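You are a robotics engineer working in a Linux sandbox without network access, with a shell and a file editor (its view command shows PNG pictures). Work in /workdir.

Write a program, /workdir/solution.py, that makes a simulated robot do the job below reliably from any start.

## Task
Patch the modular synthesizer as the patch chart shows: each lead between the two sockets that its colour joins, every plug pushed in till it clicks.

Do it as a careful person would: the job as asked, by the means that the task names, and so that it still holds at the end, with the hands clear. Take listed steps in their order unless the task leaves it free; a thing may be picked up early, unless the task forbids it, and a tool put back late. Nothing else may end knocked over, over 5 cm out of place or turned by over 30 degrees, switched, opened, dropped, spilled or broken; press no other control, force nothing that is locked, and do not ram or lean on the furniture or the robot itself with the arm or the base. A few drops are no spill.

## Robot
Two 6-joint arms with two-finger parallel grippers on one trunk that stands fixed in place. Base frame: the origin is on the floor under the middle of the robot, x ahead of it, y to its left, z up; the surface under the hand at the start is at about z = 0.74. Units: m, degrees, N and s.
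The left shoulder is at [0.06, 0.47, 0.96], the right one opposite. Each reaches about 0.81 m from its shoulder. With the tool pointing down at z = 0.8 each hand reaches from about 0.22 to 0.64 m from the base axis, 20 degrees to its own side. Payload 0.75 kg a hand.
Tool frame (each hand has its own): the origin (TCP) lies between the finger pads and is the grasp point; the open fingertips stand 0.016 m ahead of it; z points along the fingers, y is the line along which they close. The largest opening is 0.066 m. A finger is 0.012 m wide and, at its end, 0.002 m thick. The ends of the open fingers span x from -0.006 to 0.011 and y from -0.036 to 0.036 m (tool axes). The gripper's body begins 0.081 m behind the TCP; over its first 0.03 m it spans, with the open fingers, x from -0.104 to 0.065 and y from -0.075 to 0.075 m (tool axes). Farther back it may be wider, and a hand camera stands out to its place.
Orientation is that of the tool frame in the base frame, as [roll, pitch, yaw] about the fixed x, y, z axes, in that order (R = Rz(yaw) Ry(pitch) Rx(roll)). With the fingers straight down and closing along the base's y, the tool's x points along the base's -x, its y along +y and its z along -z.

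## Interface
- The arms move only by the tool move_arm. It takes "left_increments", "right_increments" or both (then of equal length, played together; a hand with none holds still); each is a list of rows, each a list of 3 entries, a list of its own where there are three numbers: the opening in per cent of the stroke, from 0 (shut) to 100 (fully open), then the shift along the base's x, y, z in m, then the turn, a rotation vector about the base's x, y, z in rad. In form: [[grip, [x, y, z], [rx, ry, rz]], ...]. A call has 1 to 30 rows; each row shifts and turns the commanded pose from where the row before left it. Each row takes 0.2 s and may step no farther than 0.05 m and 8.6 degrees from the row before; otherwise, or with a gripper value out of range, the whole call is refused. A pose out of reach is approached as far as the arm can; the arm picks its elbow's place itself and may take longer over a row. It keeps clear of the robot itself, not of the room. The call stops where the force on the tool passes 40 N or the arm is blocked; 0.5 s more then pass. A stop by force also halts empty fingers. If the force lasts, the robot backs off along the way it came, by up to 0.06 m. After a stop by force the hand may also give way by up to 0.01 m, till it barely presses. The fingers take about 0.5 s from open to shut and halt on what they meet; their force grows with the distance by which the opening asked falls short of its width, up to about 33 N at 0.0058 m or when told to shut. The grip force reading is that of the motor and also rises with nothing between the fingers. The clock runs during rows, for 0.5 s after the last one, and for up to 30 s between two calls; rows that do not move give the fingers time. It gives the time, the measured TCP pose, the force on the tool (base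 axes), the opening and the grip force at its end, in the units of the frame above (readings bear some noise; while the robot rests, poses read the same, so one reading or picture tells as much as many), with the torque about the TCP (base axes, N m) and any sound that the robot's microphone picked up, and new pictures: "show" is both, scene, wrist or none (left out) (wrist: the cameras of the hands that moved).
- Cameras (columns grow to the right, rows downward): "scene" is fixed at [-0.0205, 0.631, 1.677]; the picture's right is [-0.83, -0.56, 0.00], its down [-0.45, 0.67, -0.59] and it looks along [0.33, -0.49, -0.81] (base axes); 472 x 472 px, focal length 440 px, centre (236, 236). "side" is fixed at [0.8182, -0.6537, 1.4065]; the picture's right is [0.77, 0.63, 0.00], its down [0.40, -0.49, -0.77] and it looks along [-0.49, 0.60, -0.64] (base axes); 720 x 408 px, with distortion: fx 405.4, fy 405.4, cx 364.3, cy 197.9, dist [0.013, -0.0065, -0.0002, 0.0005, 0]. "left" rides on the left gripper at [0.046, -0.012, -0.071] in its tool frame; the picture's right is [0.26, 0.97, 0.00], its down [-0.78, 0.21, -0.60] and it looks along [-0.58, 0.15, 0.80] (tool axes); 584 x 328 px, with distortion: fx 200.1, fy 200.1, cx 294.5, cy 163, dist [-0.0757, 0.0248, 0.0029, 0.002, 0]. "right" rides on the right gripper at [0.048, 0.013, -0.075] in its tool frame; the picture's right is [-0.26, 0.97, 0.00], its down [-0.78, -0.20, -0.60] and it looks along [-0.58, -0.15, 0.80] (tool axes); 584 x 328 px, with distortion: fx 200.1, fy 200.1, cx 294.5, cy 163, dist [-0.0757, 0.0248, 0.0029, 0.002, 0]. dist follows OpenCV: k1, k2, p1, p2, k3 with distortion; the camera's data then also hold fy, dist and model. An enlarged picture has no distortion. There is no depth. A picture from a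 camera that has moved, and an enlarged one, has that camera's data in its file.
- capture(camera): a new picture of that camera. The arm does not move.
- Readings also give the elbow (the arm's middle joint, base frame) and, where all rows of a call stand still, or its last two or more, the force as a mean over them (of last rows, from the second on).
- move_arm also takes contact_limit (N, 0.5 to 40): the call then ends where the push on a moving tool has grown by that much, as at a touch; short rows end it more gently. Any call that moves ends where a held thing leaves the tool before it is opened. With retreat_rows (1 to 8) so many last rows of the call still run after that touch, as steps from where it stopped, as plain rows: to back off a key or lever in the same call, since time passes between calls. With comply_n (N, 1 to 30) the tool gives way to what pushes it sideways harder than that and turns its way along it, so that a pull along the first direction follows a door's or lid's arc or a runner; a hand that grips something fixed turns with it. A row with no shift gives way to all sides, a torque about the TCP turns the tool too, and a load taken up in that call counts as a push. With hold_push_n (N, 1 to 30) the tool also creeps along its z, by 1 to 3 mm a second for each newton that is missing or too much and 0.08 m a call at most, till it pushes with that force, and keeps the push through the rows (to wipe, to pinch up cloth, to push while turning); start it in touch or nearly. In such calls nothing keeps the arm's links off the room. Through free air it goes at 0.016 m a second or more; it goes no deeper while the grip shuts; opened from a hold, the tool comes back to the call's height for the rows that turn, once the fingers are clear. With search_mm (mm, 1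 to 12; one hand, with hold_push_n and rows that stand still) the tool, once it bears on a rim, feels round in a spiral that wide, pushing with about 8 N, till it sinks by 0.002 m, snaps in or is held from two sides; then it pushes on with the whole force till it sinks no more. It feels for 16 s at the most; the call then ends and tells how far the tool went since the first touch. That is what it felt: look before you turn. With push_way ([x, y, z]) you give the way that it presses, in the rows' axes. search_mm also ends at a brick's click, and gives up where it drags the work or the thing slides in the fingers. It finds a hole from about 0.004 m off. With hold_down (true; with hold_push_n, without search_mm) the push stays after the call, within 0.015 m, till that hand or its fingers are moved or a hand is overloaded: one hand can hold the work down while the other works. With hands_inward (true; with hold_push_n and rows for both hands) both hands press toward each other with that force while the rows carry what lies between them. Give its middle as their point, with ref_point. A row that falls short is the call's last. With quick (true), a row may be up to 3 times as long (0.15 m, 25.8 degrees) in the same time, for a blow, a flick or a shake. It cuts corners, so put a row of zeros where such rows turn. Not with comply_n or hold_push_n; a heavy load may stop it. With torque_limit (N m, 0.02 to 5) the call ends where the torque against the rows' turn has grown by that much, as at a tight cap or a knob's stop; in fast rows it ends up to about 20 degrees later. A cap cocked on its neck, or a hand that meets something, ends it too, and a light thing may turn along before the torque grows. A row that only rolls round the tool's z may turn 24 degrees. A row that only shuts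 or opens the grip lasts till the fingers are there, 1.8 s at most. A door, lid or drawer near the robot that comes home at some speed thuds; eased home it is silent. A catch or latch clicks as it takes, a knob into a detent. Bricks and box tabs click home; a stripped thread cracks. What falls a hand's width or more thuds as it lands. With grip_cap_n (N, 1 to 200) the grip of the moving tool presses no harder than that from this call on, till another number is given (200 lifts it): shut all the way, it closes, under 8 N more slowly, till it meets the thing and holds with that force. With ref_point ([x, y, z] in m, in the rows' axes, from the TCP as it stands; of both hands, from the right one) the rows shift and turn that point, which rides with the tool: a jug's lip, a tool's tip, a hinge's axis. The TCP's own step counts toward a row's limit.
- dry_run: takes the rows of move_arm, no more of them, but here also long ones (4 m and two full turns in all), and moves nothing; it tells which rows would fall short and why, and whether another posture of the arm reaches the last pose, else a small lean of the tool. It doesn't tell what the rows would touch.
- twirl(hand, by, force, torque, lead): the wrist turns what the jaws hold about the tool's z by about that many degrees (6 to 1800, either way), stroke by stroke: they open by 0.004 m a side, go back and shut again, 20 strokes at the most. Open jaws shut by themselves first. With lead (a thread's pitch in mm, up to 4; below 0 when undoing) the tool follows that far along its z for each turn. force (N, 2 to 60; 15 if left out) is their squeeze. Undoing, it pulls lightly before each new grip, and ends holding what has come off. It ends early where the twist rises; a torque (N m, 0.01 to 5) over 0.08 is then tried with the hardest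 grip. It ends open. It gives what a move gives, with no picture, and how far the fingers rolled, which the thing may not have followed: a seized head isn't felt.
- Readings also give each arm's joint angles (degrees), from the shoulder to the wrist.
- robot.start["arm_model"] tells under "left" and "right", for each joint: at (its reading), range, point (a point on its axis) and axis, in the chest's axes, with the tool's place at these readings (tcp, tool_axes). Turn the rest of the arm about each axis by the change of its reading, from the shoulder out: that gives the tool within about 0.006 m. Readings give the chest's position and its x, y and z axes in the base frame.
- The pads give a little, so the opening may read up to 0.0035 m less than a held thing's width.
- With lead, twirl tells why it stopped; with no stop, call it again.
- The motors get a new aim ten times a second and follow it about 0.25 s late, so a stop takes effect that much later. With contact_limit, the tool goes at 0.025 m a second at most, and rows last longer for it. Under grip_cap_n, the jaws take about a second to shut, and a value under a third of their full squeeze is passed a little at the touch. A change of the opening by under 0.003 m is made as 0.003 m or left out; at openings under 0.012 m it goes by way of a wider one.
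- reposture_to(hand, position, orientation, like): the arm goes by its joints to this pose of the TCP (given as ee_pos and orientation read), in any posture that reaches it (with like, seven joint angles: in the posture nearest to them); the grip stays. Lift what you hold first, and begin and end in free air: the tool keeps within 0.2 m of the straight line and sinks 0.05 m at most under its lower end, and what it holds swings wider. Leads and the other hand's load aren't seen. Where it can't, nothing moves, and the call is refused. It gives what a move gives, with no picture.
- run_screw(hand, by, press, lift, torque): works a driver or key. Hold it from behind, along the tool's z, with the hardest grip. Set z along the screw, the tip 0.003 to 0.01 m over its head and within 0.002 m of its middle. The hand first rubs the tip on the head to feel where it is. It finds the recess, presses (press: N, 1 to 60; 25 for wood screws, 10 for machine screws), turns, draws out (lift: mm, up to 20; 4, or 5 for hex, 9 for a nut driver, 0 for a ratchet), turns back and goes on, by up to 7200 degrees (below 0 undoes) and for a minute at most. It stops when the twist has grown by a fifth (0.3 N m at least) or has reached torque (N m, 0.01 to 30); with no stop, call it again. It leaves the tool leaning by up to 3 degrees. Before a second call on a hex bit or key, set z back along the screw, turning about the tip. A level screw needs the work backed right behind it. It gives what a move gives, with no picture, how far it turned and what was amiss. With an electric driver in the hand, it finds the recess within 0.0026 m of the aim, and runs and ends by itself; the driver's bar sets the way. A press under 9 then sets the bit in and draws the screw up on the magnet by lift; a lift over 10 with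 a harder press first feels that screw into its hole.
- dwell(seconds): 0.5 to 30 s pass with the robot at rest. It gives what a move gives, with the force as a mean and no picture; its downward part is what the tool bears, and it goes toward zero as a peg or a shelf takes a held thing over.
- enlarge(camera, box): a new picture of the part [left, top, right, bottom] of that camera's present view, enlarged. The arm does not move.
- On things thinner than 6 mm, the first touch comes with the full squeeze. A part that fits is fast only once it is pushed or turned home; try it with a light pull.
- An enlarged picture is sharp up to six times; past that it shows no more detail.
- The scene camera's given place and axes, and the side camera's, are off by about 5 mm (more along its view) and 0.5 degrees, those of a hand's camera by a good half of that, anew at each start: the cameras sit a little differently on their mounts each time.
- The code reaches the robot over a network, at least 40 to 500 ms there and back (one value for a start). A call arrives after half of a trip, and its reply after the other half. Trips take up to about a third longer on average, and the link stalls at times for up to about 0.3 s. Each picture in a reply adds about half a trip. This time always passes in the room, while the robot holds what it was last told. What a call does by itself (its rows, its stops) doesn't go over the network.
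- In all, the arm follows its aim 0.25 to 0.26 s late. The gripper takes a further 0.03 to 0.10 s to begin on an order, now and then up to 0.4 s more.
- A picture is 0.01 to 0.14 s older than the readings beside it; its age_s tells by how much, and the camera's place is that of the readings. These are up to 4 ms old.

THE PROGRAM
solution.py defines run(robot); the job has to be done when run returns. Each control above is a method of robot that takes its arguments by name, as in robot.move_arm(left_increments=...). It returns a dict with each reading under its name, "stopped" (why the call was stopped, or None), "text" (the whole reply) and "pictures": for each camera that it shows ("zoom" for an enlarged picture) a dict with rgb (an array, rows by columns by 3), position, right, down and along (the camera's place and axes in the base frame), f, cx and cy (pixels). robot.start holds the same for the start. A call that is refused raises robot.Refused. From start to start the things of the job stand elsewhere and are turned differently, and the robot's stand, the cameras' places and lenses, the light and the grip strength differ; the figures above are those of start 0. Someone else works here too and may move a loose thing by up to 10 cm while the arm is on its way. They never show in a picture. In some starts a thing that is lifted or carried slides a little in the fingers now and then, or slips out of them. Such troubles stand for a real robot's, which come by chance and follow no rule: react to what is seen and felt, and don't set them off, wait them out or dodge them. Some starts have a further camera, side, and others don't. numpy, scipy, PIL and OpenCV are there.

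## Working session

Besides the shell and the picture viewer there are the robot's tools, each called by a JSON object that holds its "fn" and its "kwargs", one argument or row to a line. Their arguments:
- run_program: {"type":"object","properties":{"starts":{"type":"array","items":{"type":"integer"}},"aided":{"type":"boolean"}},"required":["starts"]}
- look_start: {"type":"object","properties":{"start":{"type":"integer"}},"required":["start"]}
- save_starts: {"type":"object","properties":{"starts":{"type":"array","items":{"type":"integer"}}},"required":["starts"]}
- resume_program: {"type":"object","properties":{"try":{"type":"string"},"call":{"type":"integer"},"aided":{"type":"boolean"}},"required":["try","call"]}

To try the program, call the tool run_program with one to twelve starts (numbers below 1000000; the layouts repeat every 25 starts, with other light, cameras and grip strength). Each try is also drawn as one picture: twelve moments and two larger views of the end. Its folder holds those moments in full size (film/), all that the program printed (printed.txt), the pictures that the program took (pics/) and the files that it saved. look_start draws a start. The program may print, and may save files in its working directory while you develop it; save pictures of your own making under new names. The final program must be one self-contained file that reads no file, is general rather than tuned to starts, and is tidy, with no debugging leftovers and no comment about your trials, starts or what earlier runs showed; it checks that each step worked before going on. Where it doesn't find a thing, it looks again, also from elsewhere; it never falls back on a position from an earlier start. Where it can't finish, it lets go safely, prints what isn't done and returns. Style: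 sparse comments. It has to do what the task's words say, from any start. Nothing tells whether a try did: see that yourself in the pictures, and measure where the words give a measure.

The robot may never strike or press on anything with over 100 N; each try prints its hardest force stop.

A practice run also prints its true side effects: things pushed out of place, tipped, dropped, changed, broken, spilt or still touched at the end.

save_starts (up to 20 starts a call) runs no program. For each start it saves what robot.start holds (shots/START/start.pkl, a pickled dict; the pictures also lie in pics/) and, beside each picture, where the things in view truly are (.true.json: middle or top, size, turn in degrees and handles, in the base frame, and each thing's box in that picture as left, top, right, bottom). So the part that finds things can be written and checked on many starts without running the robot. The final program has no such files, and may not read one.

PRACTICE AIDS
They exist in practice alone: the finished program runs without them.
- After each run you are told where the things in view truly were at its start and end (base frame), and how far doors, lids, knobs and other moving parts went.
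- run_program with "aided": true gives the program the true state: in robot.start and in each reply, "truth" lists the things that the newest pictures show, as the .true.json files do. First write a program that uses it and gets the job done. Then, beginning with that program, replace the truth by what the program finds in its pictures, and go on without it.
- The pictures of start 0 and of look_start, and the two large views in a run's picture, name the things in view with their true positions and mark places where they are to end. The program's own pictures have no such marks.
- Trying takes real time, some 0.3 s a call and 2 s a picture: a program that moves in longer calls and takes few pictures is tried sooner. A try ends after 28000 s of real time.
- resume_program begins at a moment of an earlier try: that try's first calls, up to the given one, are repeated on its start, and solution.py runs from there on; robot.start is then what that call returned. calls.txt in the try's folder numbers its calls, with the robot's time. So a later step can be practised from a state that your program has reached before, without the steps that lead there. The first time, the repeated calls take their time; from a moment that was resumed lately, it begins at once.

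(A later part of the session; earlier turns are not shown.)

{"fn": "run_program", "kwargs": {
  "starts": [212,213,214,215,216,217,218,219,220,221,222,223]
}}

```text
start 212: the program ran to its end; ended at 1032 s after 481 calls; force stops 0; side effects: none; picture: runs/040_start212/film.png
truly, at the start (base frame, m): red synthesizer lead middle [0.385, -0.245, 0.745]; red synthesizer plug middle [0.526, -0.199, 0.747], turned 100.0 degrees; red synthesizer plug middle [0.533, -0.241, 0.747], turned 94.0 degrees; yellow synthesizer lead middle [0.522, 0.392, 0.743]; yellow synthesizer plug middle [0.66, 0.441, 0.747], turned 105.0 degrees; yellow synthesizer plug middle [0.672, 0.398, 0.747], turned 99.0 degrees; blue synthesizer lead middle [0.387, -0.282, 0.743]; blue synthesizer plug middle [0.531, -0.315, 0.747], turned 74.0 degrees; blue synthesizer plug middle [0.517, -0.355, 0.747], turned 70.0 degrees; green synthesizer lead middle [0.418, 0.426, 0.743]; green synthesizer plug middle [0.538, 0.518, 0.747], turned 125.0 degrees; green synthesizer plug middle [0.55, 0.485, 0.747], turned 120.0 degrees; orange synthesizer lead middle [0.357, 0.304, 0.743]; orange synthesizer plug middle [0.504, 0.327, 0.747], turned 90.0 degrees; orange synthesizer plug middle [0.504, 0.283, 0.747], turned 90.0 degrees; modular synthesizer middle [0.498, 0.052, 0.771], turned -93.0 degrees
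truly, at the end (base frame, m): red synthesizer lead middle [0.582, 0.114, 0.824]; red synthesizer plug middle [0.523, 0.117, 0.808], turned 27.0 degrees; red synthesizer plug middle [0.527, 0.183, 0.808], turned 89.0 degrees; yellow synthesizer lead middle [0.564, 0.123, 0.848]; yellow synthesizer plug middle [0.516, -0.015, 0.808], turned -18.0 degrees; yellow synthesizer plug middle [0.481, 0.185, 0.808], turned 160.0 degrees; blue synthesizer lead middle [0.433, 0.036, 0.836]; blue synthesizer plug middle [0.431, 0.122, 0.808], turned -16.0 degrees; blue synthesizer plug middle [0.52, 0.051, 0.808], turned -151.0 degrees; green synthesizer lead middle [0.425, -0.045, 0.845]; green synthesizer plug middle [0.428, 0.056, 0.808], turned -5.0 degrees; green synthesizer plug middle [0.513, -0.081, 0.808], turned 177.0 degrees; orange synthesizer lead middle [0.404, -0.031, 0.899]; orange synthesizer plug middle [0.47, -0.012, 0.808], turned -13.0 degrees; orange synthesizer plug middle [0.467, -0.078, 0.808], turned -144.0 degrees; modular keys knob middle [0.568, 0.181, 0.807], turned to 0.0 degrees (shut -135.0, open 135.0)
truly, parts that move: modular keys knob turns from -135 (shut) to 135 (open) degrees: -0 at the start, -0 to -0 on the way, 0 at the end; modular oscillator knob turns from -135 (shut) to 135 (open) degrees: -0 at the start, -0 to -0 on the way, 0 at the end; modular amplifier knob turns from -135 (shut) to 135 (open) degrees: -0 at the start, -0 to -0 on the way, 0 at the end; modular envelope knob turns from -135 (shut) to 135 (open) degrees: -0 at the start, -0 to -0 on the way, 0 at the end; modular filter knob turns from -135 (shut) to 135 (open) degrees: -0 at the start, -0 to -0 on the way, -0 at the end
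All leads are patched.

start 213: the program ran to its end; ended at 1145 s after 503 calls; force stops 1, the hardest at 40 N; side effects: none; picture: runs/040_start213/film.png
truly, at the start (base frame, m): red synthesizer lead middle [0.407, -0.204, 0.743]; red synthesizer plug middle [0.547, -0.154, 0.747], turned 101.0 degrees; red synthesizer plug middle [0.555, -0.198, 0.747], turned 101.0 degrees; yellow synthesizer lead middle [0.488, 0.452, 0.743]; yellow synthesizer plug middle [0.635, 0.425, 0.747], turned 70.0 degrees; yellow synthesizer plug middle [0.619, 0.383, 0.747], turned 72.0 degrees; blue synthesizer lead middle [0.3, -0.335, 0.743]; blue synthesizer plug middle [0.429, -0.262, 0.747], turned 111.0 degrees; blue synthesizer plug middle [0.445, -0.303, 0.747], turned 111.0 degrees; green synthesizer lead middle [0.396, 0.494, 0.744]; green synthesizer plug middle [0.513, 0.582, 0.747], turned 120.0 degrees; green synthesizer plug middle [0.541, 0.537, 0.747], turned 107.0 degrees; orange synthesizer lead middle [0.28, 0.294, 0.743]; orange synthesizer plug middle [0.391, 0.393, 0.747], turned 123.0 degrees; orange synthesizer plug middle [0.415, 0.356, 0.747], turned 123.0 degrees; modular synthesizer middle [0.48, 0.107, 0.771], turned -95.0 degrees
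truly, at the end (base frame, m): red synthesizer lead middle [0.56, 0.137, 0.855]; red synthesizer plug middle [0.508, 0.171, 0.808], turned -140.0 degrees; red synthesizer plug middle [0.513, 0.236, 0.808], turned 141.0 degrees; yellow synthesizer lead middle [0.441, 0.158, 0.832]; yellow synthesizer plug middle [0.468, 0.24, 0.808], turned 132.0 degrees; yellow synthesizer plug middle [0.496, 0.039, 0.808], turned -14.0 degrees; blue synthesizer lead middle [0.427, 0.09, 0.833]; blue synthesizer plug middle [0.416, 0.178, 0.808], turned -39.0 degrees; blue synthesizer plug middle [0.502, 0.105, 0.808], turned -157.0 degrees; green synthesizer lead middle [0.375, 0.045, 0.854]; green synthesizer plug middle [0.491, -0.027, 0.808], turned -20.0 degrees; green synthesizer plug middle [0.41, 0.113, 0.808], turned 156.0 degrees; orange synthesizer lead middle [0.382, -0.035, 0.883]; orange synthesizer plug middle [0.451, 0.043, 0.808], turned -62.0 degrees; orange synthesizer plug middle [0.445, -0.023, 0.808], turned -122.0 degrees; modular keys knob middle [0.554, 0.233, 0.807], turned to 0.0 degrees (shut -135.0, open 135.0)
truly, parts that move: modular keys knob turns from -135 (shut) to 135 (open) degrees: -0 at the start, -0 to -0 on the way, 0 at the end; modular oscillator knob turns from -135 (shut) to 135 (open) degrees: -0 at the start, -0 to -0 on the way, 0 at the end; modular amplifier knob turns from -135 (shut) to 135 (open) degrees: -0 at the start, -0 to -0 on the way, 0 at the end; modular envelope knob turns from -135 (shut) to 135 (open) degrees: -0 at the start, -0 to -0 on the way, 0 at the end; modular filter knob turns from -135 (shut) to 135 (open) degrees: -0 at the start, -0 to -0 on the way, 0 at the end
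orange lead: the right arm fell short: stopped in row 9 (right hand): the force on the tool passed its limit at 40 N (the readings are from after the stop); the commanded pose is now the measured one
All leads are patched.

start 214: the program ran to its end; ended at 1125 s after 492 calls; force stops 1, the hardest at 40 N; side effects: none; picture: runs/040_start214/film.png
truly, at the start (base frame, m): red synthesizer lead middle [0.311, -0.316, 0.743]; red synthesizer plug middle [0.455, -0.353, 0.747], turned 67.0 degrees; red synthesizer plug middle [0.438, -0.394, 0.747], turned 67.0 degrees; yellow synthesizer lead middle [0.415, 0.251, 0.743]; yellow synthesizer plug middle [0.557, 0.289, 0.747], turned 100.0 degrees; yellow synthesizer plug middle [0.564, 0.246, 0.747], turned 97.0 degrees; blue synthesizer lead middle [0.412, -0.479, 0.743]; blue synthesizer plug middle [0.561, -0.468, 0.747], turned 86.0 degrees; blue synthesizer plug middle [0.557, -0.512, 0.747], turned 86.0 degrees; green synthesizer lead middle [0.3, 0.334, 0.743]; green synthesizer plug middle [0.439, 0.386, 0.747], turned 102.0 degrees; green synthesizer plug middle [0.448, 0.343, 0.747], turned 102.0 degrees; orange synthesizer lead middle [0.331, 0.179, 0.743]; orange synthesizer plug middle [0.478, 0.207, 0.747], turned 94.0 degrees; orange synthesizer plug middle [0.478, 0.162, 0.747], turned 90.0 degrees; modular keys knob middle [0.483, 0.048, 0.807], turned to -0.0 degrees (shut -135.0, open 135.0)
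truly, at the end (base frame, m): red synthesizer lead middle [0.401, 0.044, 0.839]; red synthesizer plug middle [0.444, 0.034, 0.808], turned -42.0 degrees; red synthesizer plug middle [0.461, -0.03, 0.808], turned -168.0 degrees; yellow synthesizer lead middle [0.401, -0.031, 0.852]; yellow synthesizer plug middle [0.399, 0.022, 0.808], turned 81.0 degrees; yellow synthesizer plug middle [0.495, -0.157, 0.808], turned -23.0 degrees; blue synthesizer lead middle [0.412, -0.144, 0.83]; blue synthesizer plug middle [0.372, -0.054, 0.808], turned -141.0 degrees; blue synthesizer plug middle [0.478, -0.094, 0.808], turned 125.0 degrees; green synthesizer lead middle [0.407, -0.217, 0.849]; green synthesizer plug middle [0.389, -0.117, 0.808], turned 8.0 degrees; green synthesizer plug middle [0.512, -0.221, 0.808], turned 142.0 degrees; orange synthesizer lead middle [0.394, -0.19, 0.903]; orange synthesizer plug middle [0.45, -0.169, 0.808], turned -6.0 degrees; orange synthesizer plug middle [0.467, -0.233, 0.808], turned -127.0 degrees; modular amplifier knob middle [0.551, -0.211, 0.807], turned to 0.0 degrees (shut -135.0, open 135.0)
truly, parts that move: modular keys knob turns from -135 (shut) to 135 (open) degrees: -0 at the start, -0 to -0 on the way, 0 at the end; modular amplifier knob turns from -135 (shut) to 135 (open) degrees: -0 at the start, -0 to -0 on the way, 0 at the end; modular oscillator knob turns from -135 (shut) to 135 (open) degrees: -0 at the start, -0 to -0 on the way, 0 at the end; modular envelope knob turns from -135 (shut) to 135 (open) degrees: -0 at the start, -0 to -0 on the way, 0 at the end; modular filter knob turns from -135 (shut) to 135 (open) degrees: -0 at the start, -0 to -0 on the way, 0 at the end
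green lead: the right arm fell short: stopped in row 11 (right hand): the force on the tool passed its limit at 40 N (the readings are from after the stop); the commanded pose is now the measured one
All leads are patched.

start 215: the program ran to its end; ended at 1114 s after 492 calls; force stops 0; side effects: none; picture: runs/040_start215/film.png
truly, at the start (base frame, m): red synthesizer lead middle [0.386, -0.234, 0.743]; red synthesizer plug middle [0.531, -0.202, 0.747], turned 94.0 degrees; red synthesizer plug middle [0.533, -0.247, 0.747], turned 94.0 degrees; yellow synthesizer lead middle [0.467, 0.351, 0.743]; yellow synthesizer plug middle [0.588, 0.436, 0.747], turned 112.0 degrees; yellow synthesizer plug middle [0.608, 0.397, 0.747], turned 117.0 degrees; blue synthesizer lead middle [0.283, -0.345, 0.743]; blue synthesizer plug middle [0.418, -0.284, 0.747], turned 106.0 degrees; blue synthesizer plug middle [0.431, -0.326, 0.747], turned 106.0 degrees; green synthesizer lead middle [0.355, 0.516, 0.743]; green synthesizer plug middle [0.496, 0.564, 0.747], turned 100.0 degrees; green synthesizer plug middle [0.504, 0.521, 0.747], turned 100.0 degrees; orange synthesizer lead middle [0.383, 0.326, 0.747]; orange synthesizer plug middle [0.532, 0.319, 0.748], turned 74.0 degrees; orange synthesizer plug middle [0.522, 0.275, 0.748], turned 82.0 degrees; modular synthesizer middle [0.472, 0.038, 0.771], turned -74.0 degrees
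truly, at the end (base frame, m): red synthesizer lead middle [0.398, 0.121, 0.853]; red synthesizer plug middle [0.458, 0.171, 0.808], turned -20.0 degrees; red synthesizer plug middle [0.476, 0.108, 0.808], turned -156.0 degrees; yellow synthesizer lead middle [0.506, 0.122, 0.83]; yellow synthesizer plug middle [0.511, -0.019, 0.808], turned -8.0 degrees; yellow synthesizer plug middle [0.414, 0.159, 0.808], turned 114.0 degrees; blue synthesizer lead middle [0.389, 0.036, 0.838]; blue synthesizer plug middle [0.387, 0.083, 0.808], turned -4.0 degrees; blue synthesizer plug middle [0.493, 0.044, 0.808], turned -162.0 degrees; green synthesizer lead middle [0.514, 0.033, 0.843]; green synthesizer plug middle [0.405, 0.02, 0.808], turned -6.0 degrees; green synthesizer plug middle [0.529, -0.083, 0.808], turned -2.0 degrees; orange synthesizer lead middle [0.42, -0.051, 0.913]; orange synthesizer plug middle [0.467, -0.032, 0.808], turned -15.0 degrees; orange synthesizer plug middle [0.485, -0.095, 0.808], turned -159.0 degrees; modular keys knob middle [0.497, 0.182, 0.807], turned to 0.0 degrees (shut -135.0, open 135.0)
truly, parts that move: modular keys knob turns from -135 (shut) to 135 (open) degrees: -0 at the start, -0 to -0 on the way, 0 at the end; modular oscillator knob turns from -135 (shut) to 135 (open) degrees: -0 at the start, -0 to -0 on the way, 0 at the end; modular envelope knob turns from -135 (shut) to 135 (open) degrees: -0 at the start, -0 to -0 on the way, 0 at the end; modular amplifier knob turns from -135 (shut) to 135 (open) degrees: -0 at the start, -0 to -0 on the way, 0 at the end; modular filter knob turns from -135 (shut) to 135 (open) degrees: -0 at the start, -0 to -0 on the way, 0 at the end
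All leads are patched.

start 216: the program ran to its end; ended at 1211 s after 504 calls; force stops 0; side effects: none; picture: runs/040_start216/film.png
truly, at the start (base frame, m): red synthesizer lead middle [0.466, -0.267, 0.743]; red synthesizer plug middle [0.589, -0.182, 0.747], turned 118.0 degrees; red synthesizer plug middle [0.605, -0.22, 0.747], turned 112.0 degrees; yellow synthesizer lead middle [0.324, 0.317, 0.742]; yellow synthesizer plug middle [0.434, 0.417, 0.747], turned 124.0 degrees; yellow synthesizer plug middle [0.458, 0.38, 0.747], turned 124.0 degrees; blue synthesizer lead middle [0.499, -0.307, 0.744]; blue synthesizer plug middle [0.652, -0.295, 0.747], turned 91.0 degrees; blue synthesizer plug middle [0.638, -0.337, 0.747], turned 92.0 degrees; green synthesizer lead middle [0.493, 0.549, 0.743]; green synthesizer plug middle [0.635, 0.506, 0.747], turned 65.0 degrees; green synthesizer plug middle [0.617, 0.466, 0.747], turned 65.0 degrees; orange synthesizer lead middle [0.465, 0.367, 0.748]; orange synthesizer plug middle [0.611, 0.364, 0.747], turned 81.0 degrees; orange synthesizer plug middle [0.604, 0.32, 0.747], turned 81.0 degrees; modular keys knob middle [0.586, 0.199, 0.807], turned to -0.0 degrees (shut -135.0, open 135.0)
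truly, at the end (base frame, m): red synthesizer lead middle [0.484, 0.136, 0.89]; red synthesizer plug middle [0.546, 0.196, 0.808], turned -25.0 degrees; red synthesizer plug middle [0.55, 0.13, 0.808], turned -153.0 degrees; yellow synthesizer lead middle [0.587, 0.139, 0.839]; yellow synthesizer plug middle [0.558, -0.001, 0.808], turned -23.0 degrees; yellow synthesizer plug middle [0.5, 0.193, 0.808], turned 112.0 degrees; blue synthesizer lead middle [0.47, 0.04, 0.834]; blue synthesizer plug middle [0.458, 0.124, 0.808], turned 13.0 degrees; blue synthesizer plug middle [0.554, 0.064, 0.808], turned -149.0 degrees; green synthesizer lead middle [0.561, 0.061, 0.85]; green synthesizer plug middle [0.563, -0.067, 0.808], turned 83.0 degrees; green synthesizer plug middle [0.462, 0.058, 0.808], turned -11.0 degrees; orange synthesizer lead middle [0.556, 0.035, 0.865]; orange synthesizer plug middle [0.517, -0.07, 0.808], turned 82.0 degrees; orange synthesizer plug middle [0.512, -0.005, 0.808], turned -16.0 degrees; modular keys knob middle [0.586, 0.199, 0.807], turned to 0.0 degrees (shut -135.0, open 135.0)
truly, parts that move: modular keys knob turns from -135 (shut) to 135 (open) degrees: -0 at the start, -0 to -0 on the way, 0 at the end; modular oscillator knob turns from -135 (shut) to 135 (open) degrees: -0 at the start, -0 to -0 on the way, 0 at the end; modular amplifier knob turns from -135 (shut) to 135 (open) degrees: -0 at the start, -0 to -0 on the way, 0 at the end; modular envelope knob turns from -135 (shut) to 135 (open) degrees: -0 at the start, -0 to -0 on the way, 0 at the end; modular filter knob turns from -135 (shut) to 135 (open) degrees: -0 at the start, -0 to -0 on the way, -0 at the end
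yellow lead: the yellow plug is not where it was
All leads are patched.

start 217: the program ran to its end; ended at 1064 s after 484 calls; force stops 0; side effects: none; picture: runs/040_start217/film.png
truly, at the start (base frame, m): red synthesizer lead middle [0.367, -0.388, 0.743]; red synthesizer plug middle [0.51, -0.346, 0.747], turned 98.0 degrees; red synthesizer plug middle [0.516, -0.39, 0.747], turned 98.0 degrees; yellow synthesizer lead middle [0.435, 0.24, 0.743]; yellow synthesizer plug middle [0.58, 0.273, 0.747], turned 94.0 degrees; yellow synthesizer plug middle [0.583, 0.229, 0.747], turned 94.0 degrees; blue synthesizer lead middle [0.491, -0.464, 0.743]; blue synthesizer plug middle [0.635, -0.426, 0.747], turned 97.0 degrees; blue synthesizer plug middle [0.64, -0.469, 0.747], turned 97.0 degrees; green synthesizer lead middle [0.29, 0.354, 0.743]; green synthesizer plug middle [0.428, 0.41, 0.747], turned 103.0 degrees; green synthesizer plug middle [0.438, 0.367, 0.747], turned 103.0 degrees; orange synthesizer lead middle [0.401, 0.132, 0.743]; orange synthesizer plug middle [0.539, 0.187, 0.747], turned 103.0 degrees; orange synthesizer plug middle [0.549, 0.144, 0.747], turned 103.0 degrees; modular keys knob middle [0.528, 0.008, 0.807], turned to -0.0 degrees (shut -135.0, open 135.0)
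truly, at the end (base frame, m): red synthesizer lead middle [0.411, -0.029, 0.874]; red synthesizer plug middle [0.488, 0.017, 0.808], turned 12.0 degrees; red synthesizer plug middle [0.473, -0.047, 0.808], turned -168.0 degrees; yellow synthesizer lead middle [0.368, -0.052, 0.867]; yellow synthesizer plug middle [0.443, -0.176, 0.808], turned -4.0 degrees; yellow synthesizer plug middle [0.443, 0.028, 0.808], turned -149.0 degrees; blue synthesizer lead middle [0.359, -0.118, 0.839]; blue synthesizer plug middle [0.458, -0.111, 0.808], turned 113.0 degrees; blue synthesizer plug middle [0.383, -0.026, 0.808], turned 112.0 degrees; green synthesizer lead middle [0.351, -0.186, 0.871]; green synthesizer plug middle [0.368, -0.09, 0.808], turned 6.0 degrees; green synthesizer plug middle [0.428, -0.24, 0.808], turned -141.0 degrees; orange synthesizer lead middle [0.317, -0.179, 0.878]; orange synthesizer plug middle [0.398, -0.165, 0.808], turned 8.0 degrees; orange synthesizer plug middle [0.383, -0.229, 0.808], turned -128.0 degrees; modular amplifier knob middle [0.468, -0.249, 0.807], turned to -0.0 degrees (shut -135.0, open 135.0)
truly, parts that move: modular keys knob turns from -135 (shut) to 135 (open) degrees: -0 at the start, -0 to -0 on the way, -0 at the end; modular amplifier knob turns from -135 (shut) to 135 (open) degrees: -0 at the start, -0 to -0 on the way, -0 at the end; modular oscillator knob turns from -135 (shut) to 135 (open) degrees: -0 at the start, -0 to -0 on the way, 0 at the end; modular envelope knob turns from -135 (shut) to 135 (open) degrees: -0 at the start, -0 to -0 on the way, -0 at the end; modular filter knob turns from -135 (shut) to 135 (open) degrees: -0 at the start, -0 to -0 on the way, -0 at the end
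All leads are patched.

start 218: the program ran to its end; ended at 1169 s after 540 calls; force stops 0; side effects: none; picture: runs/040_start218/film.png
truly, at the start (base frame, m): red synthesizer lead middle [0.339, -0.255, 0.743]; red synthesizer plug middle [0.485, -0.231, 0.747], turned 91.0 degrees; red synthesizer plug middle [0.486, -0.275, 0.747], turned 91.0 degrees; yellow synthesizer lead middle [0.286, 0.355, 0.743]; yellow synthesizer plug middle [0.432, 0.377, 0.747], turned 90.0 degrees; yellow synthesizer plug middle [0.433, 0.333, 0.747], turned 90.0 degrees; blue synthesizer lead middle [0.351, -0.441, 0.743]; blue synthesizer plug middle [0.48, -0.367, 0.747], turned 111.0 degrees; blue synthesizer plug middle [0.496, -0.408, 0.747], turned 111.0 degrees; green synthesizer lead middle [0.519, 0.318, 0.743]; green synthesizer plug middle [0.619, 0.429, 0.747], turned 129.0 degrees; green synthesizer plug middle [0.645, 0.394, 0.747], turned 129.0 degrees; orange synthesizer lead middle [0.416, 0.227, 0.744]; orange synthesizer plug middle [0.555, 0.281, 0.748], turned 104.0 degrees; orange synthesizer plug middle [0.564, 0.236, 0.747], turned 102.0 degrees; modular amplifier knob middle [0.536, -0.135, 0.807], turned to -0.0 degrees (shut -135.0, open 135.0)
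truly, at the end (base frame, m): red synthesizer lead middle [0.582, 0.027, 0.835]; red synthesizer plug middle [0.542, 0.067, 0.808], turned -158.0 degrees; red synthesizer plug middle [0.557, 0.131, 0.808], turned 118.0 degrees; yellow synthesizer lead middle [0.509, 0.068, 0.849]; yellow synthesizer plug middle [0.512, 0.142, 0.808], turned 45.0 degrees; yellow synthesizer plug middle [0.512, -0.062, 0.808], turned -26.0 degrees; blue synthesizer lead middle [0.435, -0.01, 0.836]; blue synthesizer plug middle [0.527, 0.003, 0.808], turned -169.0 degrees; blue synthesizer plug middle [0.452, 0.088, 0.808], turned 90.0 degrees; green synthesizer lead middle [0.429, -0.076, 0.847]; green synthesizer plug middle [0.437, 0.024, 0.808], turned -15.0 degrees; green synthesizer plug middle [0.496, -0.126, 0.808], turned -155.0 degrees; orange synthesizer lead middle [0.519, -0.034, 0.868]; orange synthesizer plug middle [0.452, -0.115, 0.808], turned 86.0 degrees; orange synthesizer plug middle [0.467, -0.051, 0.808], turned -115.0 degrees; modular amplifier knob middle [0.536, -0.135, 0.807], turned to -0.0 degrees (shut -135.0, open 135.0)
truly, parts that move: modular amplifier knob turns from -135 (shut) to 135 (open) degrees: -0 at the start, -0 to -0 on the way, -0 at the end; modular oscillator knob turns from -135 (shut) to 135 (open) degrees: -0 at the start, -0 to -0 on the way, -0 at the end; modular envelope knob turns from -135 (shut) to 135 (open) degrees: -0 at the start, -0 to -0 on the way, -0 at the end; modular keys knob turns from -135 (shut) to 135 (open) degrees: -0 at the start, -0 to -0 on the way, -0 at the end; modular filter knob turns from -135 (shut) to 135 (open) degrees: -0 at the start, -0 to -0 on the way, 0 at the end
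All leads are patched.

start 219: the program ran to its end; ended at 1198 s after 506 calls; force stops 0; side effects: none; picture: runs/040_start219/film.png
truly, at the start (base frame, m): red synthesizer lead middle [0.368, -0.329, 0.743]; red synthesizer plug middle [0.497, -0.257, 0.747], turned 110.0 degrees; red synthesizer plug middle [0.513, -0.299, 0.747], turned 110.0 degrees; yellow synthesizer lead middle [0.321, 0.426, 0.744]; yellow synthesizer plug middle [0.46, 0.38, 0.748], turned 61.0 degrees; yellow synthesizer plug middle [0.443, 0.337, 0.747], turned 63.0 degrees; blue synthesizer lead middle [0.434, -0.412, 0.743]; blue synthesizer plug middle [0.572, -0.358, 0.747], turned 103.0 degrees; blue synthesizer plug middle [0.582, -0.401, 0.747], turned 103.0 degrees; green synthesizer lead middle [0.437, 0.429, 0.743]; green synthesizer plug middle [0.584, 0.459, 0.747], turned 94.0 degrees; green synthesizer plug middle [0.584, 0.416, 0.747], turned 94.0 degrees; orange synthesizer lead middle [0.393, 0.277, 0.743]; orange synthesizer plug middle [0.541, 0.285, 0.747], turned 85.0 degrees; orange synthesizer plug middle [0.537, 0.241, 0.747], turned 85.0 degrees; modular amplifier knob middle [0.494, -0.15, 0.807], turned to -0.0 degrees (shut -135.0, open 135.0)
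truly, at the end (base frame, m): red synthesizer lead middle [0.478, 0.024, 0.882]; red synthesizer plug middle [0.528, 0.115, 0.808], turned -10.0 degrees; red synthesizer plug middle [0.51, 0.052, 0.808], turned -159.0 degrees; yellow synthesizer lead middle [0.543, 0.053, 0.839]; yellow synthesizer plug middle [0.473, -0.075, 0.808], turned -24.0 degrees; yellow synthesizer plug middle [0.484, 0.128, 0.808], turned 154.0 degrees; blue synthesizer lead middle [0.411, -0.025, 0.836]; blue synthesizer plug middle [0.492, -0.012, 0.808], turned -168.0 degrees; blue synthesizer plug middle [0.421, 0.077, 0.808], turned 91.0 degrees; green synthesizer lead middle [0.49, -0.01, 0.869]; green synthesizer plug middle [0.455, -0.139, 0.808], turned 57.0 degrees; green synthesizer plug middle [0.403, 0.013, 0.808], turned -12.0 degrees; orange synthesizer lead middle [0.365, -0.062, 0.902]; orange synthesizer plug middle [0.429, -0.063, 0.808], turned -21.0 degrees; orange synthesizer plug middle [0.411, -0.126, 0.808], turned 178.0 degrees; modular amplifier knob middle [0.494, -0.15, 0.807], turned to -0.0 degrees (shut -135.0, open 135.0)
truly, parts that move: modular amplifier knob turns from -135 (shut) to 135 (open) degrees: -0 at the start, -0 to -0 on the way, -0 at the end; modular oscillator knob turns from -135 (shut) to 135 (open) degrees: -0 at the start, -0 to -0 on the way, -0 at the end; modular envelope knob turns from -135 (shut) to 135 (open) degrees: -0 at the start, -0 to -0 on the way, -0 at the end; modular keys knob turns from -135 (shut) to 135 (open) degrees: -0 at the start, -0 to -0 on the way, -0 at the end; modular filter knob turns from -135 (shut) to 135 (open) degrees: -0 at the start, -0 to -0 on the way, 0 at the end
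All leads are patched.

start 220: the program ran to its end; ended at 1397 s after 526 calls; force stops 0; side effects: none; picture: runs/040_start220/film.png
truly, at the start (base frame, m): red synthesizer lead middle [0.328, -0.27, 0.743]; red synthesizer plug middle [0.463, -0.208, 0.747], turned 106.0 degrees; red synthesizer plug middle [0.475, -0.251, 0.747], turned 106.0 degrees; yellow synthesizer lead middle [0.46, 0.4, 0.745]; yellow synthesizer plug middle [0.602, 0.437, 0.747], turned 98.0 degrees; yellow synthesizer plug middle [0.609, 0.396, 0.747], turned 94.0 degrees; blue synthesizer lead middle [0.509, -0.29, 0.743]; blue synthesizer plug middle [0.642, -0.223, 0.747], turned 109.0 degrees; blue synthesizer plug middle [0.656, -0.264, 0.747], turned 109.0 degrees; green synthesizer lead middle [0.546, 0.527, 0.743]; green synthesizer plug middle [0.694, 0.531, 0.747], turned 83.0 degrees; green synthesizer plug middle [0.689, 0.488, 0.747], turned 83.0 degrees; orange synthesizer lead middle [0.485, 0.377, 0.743]; orange synthesizer plug middle [0.623, 0.322, 0.747], turned 60.0 degrees; orange synthesizer plug middle [0.6, 0.283, 0.747], turned 61.0 degrees; modular synthesizer middle [0.496, 0.046, 0.771], turned -95.0 degrees
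truly, at the end (base frame, m): red synthesizer lead middle [0.561, 0.072, 0.843]; red synthesizer plug middle [0.523, 0.11, 0.808], turned -153.0 degrees; red synthesizer plug middle [0.529, 0.176, 0.808], turned 121.0 degrees; yellow synthesizer lead middle [0.555, 0.115, 0.839]; yellow synthesizer plug middle [0.512, -0.021, 0.808], turned -30.0 degrees; yellow synthesizer plug middle [0.483, 0.18, 0.808], turned 123.0 degrees; blue synthesizer lead middle [0.439, 0.039, 0.848]; blue synthesizer plug middle [0.431, 0.118, 0.808], turned 0.0 degrees; blue synthesizer plug middle [0.517, 0.044, 0.808], turned -60.0 degrees; green synthesizer lead middle [0.423, -0.038, 0.832]; green synthesizer plug middle [0.506, -0.087, 0.808], turned 46.0 degrees; green synthesizer plug middle [0.426, 0.052, 0.808], turned -50.0 degrees; orange synthesizer lead middle [0.522, 0.01, 0.863]; orange synthesizer plug middle [0.461, -0.083, 0.808], turned 81.0 degrees; orange synthesizer plug middle [0.466, -0.017, 0.808], turned -11.0 degrees; modular keys knob middle [0.569, 0.173, 0.807], turned to 0.0 degrees (shut -135.0, open 135.0)
truly, parts that move: modular keys knob turns from -135 (shut) to 135 (open) degrees: -0 at the start, -0 to -0 on the way, 0 at the end; modular oscillator knob turns from -135 (shut) to 135 (open) degrees: -0 at the start, -0 to -0 on the way, -0 at the end; modular amplifier knob turns from -135 (shut) to 135 (open) degrees: -0 at the start, -0 to -0 on the way, -0 at the end; modular envelope knob turns from -135 (shut) to 135 (open) degrees: -0 at the start, -0 to -0 on the way, -0 at the end; modular filter knob turns from -135 (shut) to 135 (open) degrees: -0 at the start, -0 to -0 on the way, -0 at the end
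All leads are patched.

start 221: the program ran to its end; ended at 1111 s after 481 calls; force stops 0; side effects: none; picture: runs/040_start221/film.png
truly, at the start (base frame, m): red synthesizer lead middle [0.415, -0.371, 0.743]; red synthesizer plug middle [0.561, -0.349, 0.747], turned 90.0 degrees; red synthesizer plug middle [0.562, -0.393, 0.747], turned 90.0 degrees; yellow synthesizer lead middle [0.365, 0.203, 0.743]; yellow synthesizer plug middle [0.498, 0.265, 0.747], turned 107.0 degrees; yellow synthesizer plug middle [0.512, 0.224, 0.747], turned 100.0 degrees; blue synthesizer lead middle [0.393, -0.438, 0.743]; blue synthesizer plug middle [0.541, -0.449, 0.747], turned 77.0 degrees; blue synthesizer plug middle [0.531, -0.492, 0.747], turned 77.0 degrees; green synthesizer lead middle [0.48, 0.387, 0.743]; green synthesizer plug middle [0.624, 0.35, 0.747], turned 67.0 degrees; green synthesizer plug middle [0.607, 0.309, 0.747], turned 67.0 degrees; orange synthesizer lead middle [0.385, 0.121, 0.746]; orange synthesizer plug middle [0.528, 0.157, 0.747], turned -77.0 degrees; orange synthesizer plug middle [0.528, 0.106, 0.747], turned -101.0 degrees; modular keys knob middle [0.447, 0.05, 0.807], turned to -0.0 degrees (shut -135.0, open 135.0)
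truly, at the end (base frame, m): red synthesizer lead middle [0.358, 0.003, 0.845]; red synthesizer plug middle [0.408, 0.035, 0.808], turned -45.0 degrees; red synthesizer plug middle [0.432, -0.027, 0.808], turned -171.0 degrees; yellow synthesizer lead middle [0.357, -0.07, 0.851]; yellow synthesizer plug middle [0.479, -0.15, 0.808], turned -33.0 degrees; yellow synthesizer plug middle [0.365, 0.018, 0.808], turned -167.0 degrees; blue synthesizer lead middle [0.377, -0.146, 0.833]; blue synthesizer plug middle [0.456, -0.088, 0.808], turned -177.0 degrees; blue synthesizer plug middle [0.346, -0.06, 0.808], turned 74.0 degrees; green synthesizer lead middle [0.472, -0.092, 0.85]; green synthesizer plug middle [0.503, -0.211, 0.808], turned 53.0 degrees; green synthesizer plug middle [0.37, -0.121, 0.808], turned -40.0 degrees; orange synthesizer lead middle [0.503, -0.138, 0.866]; orange synthesizer plug middle [0.437, -0.166, 0.808], turned 140.0 degrees; orange synthesizer plug middle [0.46, -0.228, 0.808], turned -163.0 degrees; modular amplifier knob middle [0.542, -0.197, 0.807], turned to 0.0 degrees (shut -135.0, open 135.0)
truly, parts that move: modular keys knob turns from -135 (shut) to 135 (open) degrees: -0 at the start, -0 to -0 on the way, 0 at the end; modular amplifier knob turns from -135 (shut) to 135 (open) degrees: -0 at the start, -0 to -0 on the way, 0 at the end; modular oscillator knob turns from -135 (shut) to 135 (open) degrees: -0 at the start, -0 to -0 on the way, 0 at the end; modular envelope knob turns from -135 (shut) to 135 (open) degrees: -0 at the start, -0 to -0 on the way, 0 at the end; modular filter knob turns from -135 (shut) to 135 (open) degrees: -0 at the start, -0 to -0 on the way, 0 at the end
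All leads are patched.

start 222: the program ran to its end; ended at 1144 s after 506 calls; force stops 0; side effects: none; picture: runs/040_start222/film.png
truly, at the start (base frame, m): red synthesizer lead middle [0.356, -0.297, 0.744]; red synthesizer plug middle [0.5, -0.251, 0.747], turned 98.0 degrees; red synthesizer plug middle [0.5, -0.292, 0.747], turned 102.0 degrees; yellow synthesizer lead middle [0.304, 0.247, 0.743]; yellow synthesizer plug middle [0.406, 0.355, 0.747], turned 128.0 degrees; yellow synthesizer plug middle [0.433, 0.321, 0.747], turned 128.0 degrees; blue synthesizer lead middle [0.411, -0.36, 0.744]; blue synthesizer plug middle [0.554, -0.363, 0.747], turned 81.0 degrees; blue synthesizer plug middle [0.558, -0.41, 0.747], turned 79.0 degrees; green synthesizer lead middle [0.441, 0.465, 0.743]; green synthesizer plug middle [0.59, 0.47, 0.747], turned 84.0 degrees; green synthesizer plug middle [0.585, 0.426, 0.747], turned 84.0 degrees; orange synthesizer lead middle [0.398, 0.316, 0.747]; orange synthesizer plug middle [0.544, 0.31, 0.747], turned 78.0 degrees; orange synthesizer plug middle [0.535, 0.266, 0.747], turned 78.0 degrees; modular amplifier knob middle [0.525, -0.129, 0.807], turned to -0.0 degrees (shut -135.0, open 135.0)
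truly, at the end (base frame, m): red synthesizer lead middle [0.547, 0.033, 0.84]; red synthesizer plug middle [0.509, 0.073, 0.808], turned -159.0 degrees; red synthesizer plug middle [0.517, 0.138, 0.808], turned 119.0 degrees; yellow synthesizer lead middle [0.549, 0.073, 0.843]; yellow synthesizer plug middle [0.493, -0.058, 0.808], turned -24.0 degrees; yellow synthesizer plug middle [0.471, 0.144, 0.808], turned 155.0 degrees; blue synthesizer lead middle [0.422, -0.019, 0.838]; blue synthesizer plug middle [0.501, 0.007, 0.808], turned -169.0 degrees; blue synthesizer plug middle [0.418, 0.084, 0.808], turned 121.0 degrees; green synthesizer lead middle [0.399, -0.082, 0.828]; green synthesizer plug middle [0.409, 0.018, 0.808], turned -13.0 degrees; green synthesizer plug middle [0.485, -0.124, 0.808], turned 136.0 degrees; orange synthesizer lead middle [0.444, -0.011, 0.87]; orange synthesizer plug middle [0.447, -0.053, 0.808], turned -18.0 degrees; orange synthesizer plug middle [0.439, -0.118, 0.808], turned 179.0 degrees; modular amplifier knob middle [0.525, -0.129, 0.807], turned to 0.0 degrees (shut -135.0, open 135.0)
truly, parts that move: modular amplifier knob turns from -135 (shut) to 135 (open) degrees: -0 at the start, -0 to -0 on the way, 0 at the end; modular keys knob turns from -135 (shut) to 135 (open) degrees: -0 at the start, -0 to -0 on the way, 0 at the end; modular oscillator knob turns from -135 (shut) to 135 (open) degrees: -0 at the start, -0 to -0 on the way, 0 at the end; modular envelope knob turns from -135 (shut) to 135 (open) degrees: -0 at the start, -0 to -0 on the way, 0 at the end; modular filter knob turns from -135 (shut) to 135 (open) degrees: -0 at the start, -0 to -0 on the way, 0 at the end
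All leads are patched.

start 223: the program ran to its end; ended at 1056 s after 472 calls; force stops 0; side effects: none; picture: runs/040_start223/film.png
truly, at the start (base frame, m): red synthesizer lead middle [0.51, -0.422, 0.748]; red synthesizer plug middle [0.617, -0.322, 0.747], turned 124.0 degrees; red synthesizer plug middle [0.642, -0.359, 0.747], turned 124.0 degrees; yellow synthesizer lead middle [0.337, 0.255, 0.743]; yellow synthesizer plug middle [0.485, 0.266, 0.747], turned 86.0 degrees; yellow synthesizer plug middle [0.482, 0.223, 0.747], turned 86.0 degrees; blue synthesizer lead middle [0.403, -0.39, 0.743]; blue synthesizer plug middle [0.541, -0.446, 0.747], turned 59.0 degrees; blue synthesizer plug middle [0.518, -0.484, 0.747], turned 59.0 degrees; green synthesizer lead middle [0.311, 0.416, 0.742]; green synthesizer plug middle [0.455, 0.382, 0.747], turned 69.0 degrees; green synthesizer plug middle [0.44, 0.342, 0.747], turned 69.0 degrees; orange synthesizer lead middle [0.445, 0.183, 0.743]; orange synthesizer plug middle [0.592, 0.215, 0.747], turned 87.0 degrees; orange synthesizer plug middle [0.59, 0.171, 0.747], turned 87.0 degrees; modular synthesizer middle [0.496, -0.083, 0.771], turned -84.0 degrees
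truly, at the end (base frame, m): red synthesizer lead middle [0.533, -0.058, 0.847]; red synthesizer plug middle [0.511, -0.015, 0.808], turned 177.0 degrees; red synthesizer plug middle [0.505, 0.05, 0.808], turned 98.0 degrees; yellow synthesizer lead middle [0.425, -0.033, 0.868]; yellow synthesizer plug middle [0.524, -0.147, 0.808], turned -30.0 degrees; yellow synthesizer plug middle [0.459, 0.046, 0.808], turned -163.0 degrees; blue synthesizer lead middle [0.413, -0.112, 0.845]; blue synthesizer plug middle [0.518, -0.081, 0.808], turned -99.0 degrees; blue synthesizer plug middle [0.42, -0.024, 0.808], turned -152.0 degrees; green synthesizer lead middle [0.524, -0.083, 0.864]; green synthesizer plug middle [0.531, -0.212, 0.808], turned 47.0 degrees; green synthesizer plug middle [0.426, -0.09, 0.808], turned -21.0 degrees; orange synthesizer lead middle [0.515, -0.113, 0.86]; orange synthesizer plug middle [0.479, -0.151, 0.808], turned -31.0 degrees; orange synthesizer plug middle [0.485, -0.217, 0.808], turned -166.0 degrees; modular amplifier knob middle [0.572, -0.208, 0.807], turned to -0.0 degrees (shut -135.0, open 135.0)
truly, parts that move: modular amplifier knob turns from -135 (shut) to 135 (open) degrees: -0 at the start, -0 to -0 on the way, -0 at the end; modular keys knob turns from -135 (shut) to 135 (open) degrees: -0 at the start, -0 to -0 on the way, -0 at the end; modular oscillator knob turns from -135 (shut) to 135 (open) degrees: -0 at the start, -0 to -0 on the way, -0 at the end; modular envelope knob turns from -135 (shut) to 135 (open) degrees: -0 at the start, -0 to -0 on the way, 0 at the end; modular filter knob turns from -135 (shut) to 135 (open) degrees: 0 at the start, 0 to 0 on the way, 0 at the end
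All leads are patched.
```

```bash
cd /workdir; ls runs/040_start212 runs/040_start212/film; ls runs/040_start212/pics | head -8; grep -n "SOCKETS =" -A3 solution.py; sed -n 1,60p solution.py
```

```text
runs/040_start212:
calls.txt
film
film.png
pics
printed.txt
solution.py

runs/040_start212/film:
00_0s.png
01_34s.png
02_77s.png
03_106s.png
04_157s.png
05_231s.png
06_322s.png
07_463s.png
08_642s.png
09_750s.png
10_889s.png
11_1032s.png
000_left.json
000_left.png
000_right.json
000_right.png
000_scene.json
000_scene.png
000_side.json
000_side.png
333:SOCKETS = {(column, row): np.array([0.023 - 0.046 * row, 0.132 - 0.066 * column, 0])
334-           for column in range(5) for row in range(3) if (column, row) not in ((0, 2), (3, 2))}
335-RINGS = np.array(list(SOCKETS.values()))
336-KNOBS = np.array([[0.064, 0.132 - 0.066 * column, 0] for column in range(5)])
"""Patch the modular synthesizer as its chart shows.

Both arms are first calibrated against the socket rings. A plug is then picked up by its pin, passed
to the other hand, which takes the barrel from behind, and pushed into its socket till it clicks.
"""
from contextlib import suppress

import cv2
import numpy as np
from scipy import ndimage
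from scipy.optimize import least_squares
from scipy.spatial.transform import Rotation

X, Y, Z = np.eye(3)
DEG = np.pi / 180
random = np.random.default_rng(0)


class Failed(Exception):
    pass


class Unreachable(Failed):
    pass


class Stopped(Failed):
    pass


class GiveUp(Exception):
    pass


# ---------------------------------------------------------------- geometry (poses are 4 x 4, batched)

def norm(v):
    return np.linalg.norm(v, axis=-1)


def unit(v):
    return v / np.maximum(norm(v), 1e-12)[..., None]


def dot(a, b):
    return (a * b).sum(-1)


def over(x):
    return np.maximum(x, 0)


def vec(*parts):
    return np.stack(np.broadcast_arrays(*parts), -1).astype(float)


def pose(position=(0, 0, 0), axes=np.eye(3)):
    position = np.asarray(position, float)
    out = np.zeros(np.broadcast_shapes(position.shape[:-1], axes.shape[:-2]) + (4, 4))
    out[..., :3, :3], out[..., :3, 3], out[..., 3, 3] = axes, position, 1
```

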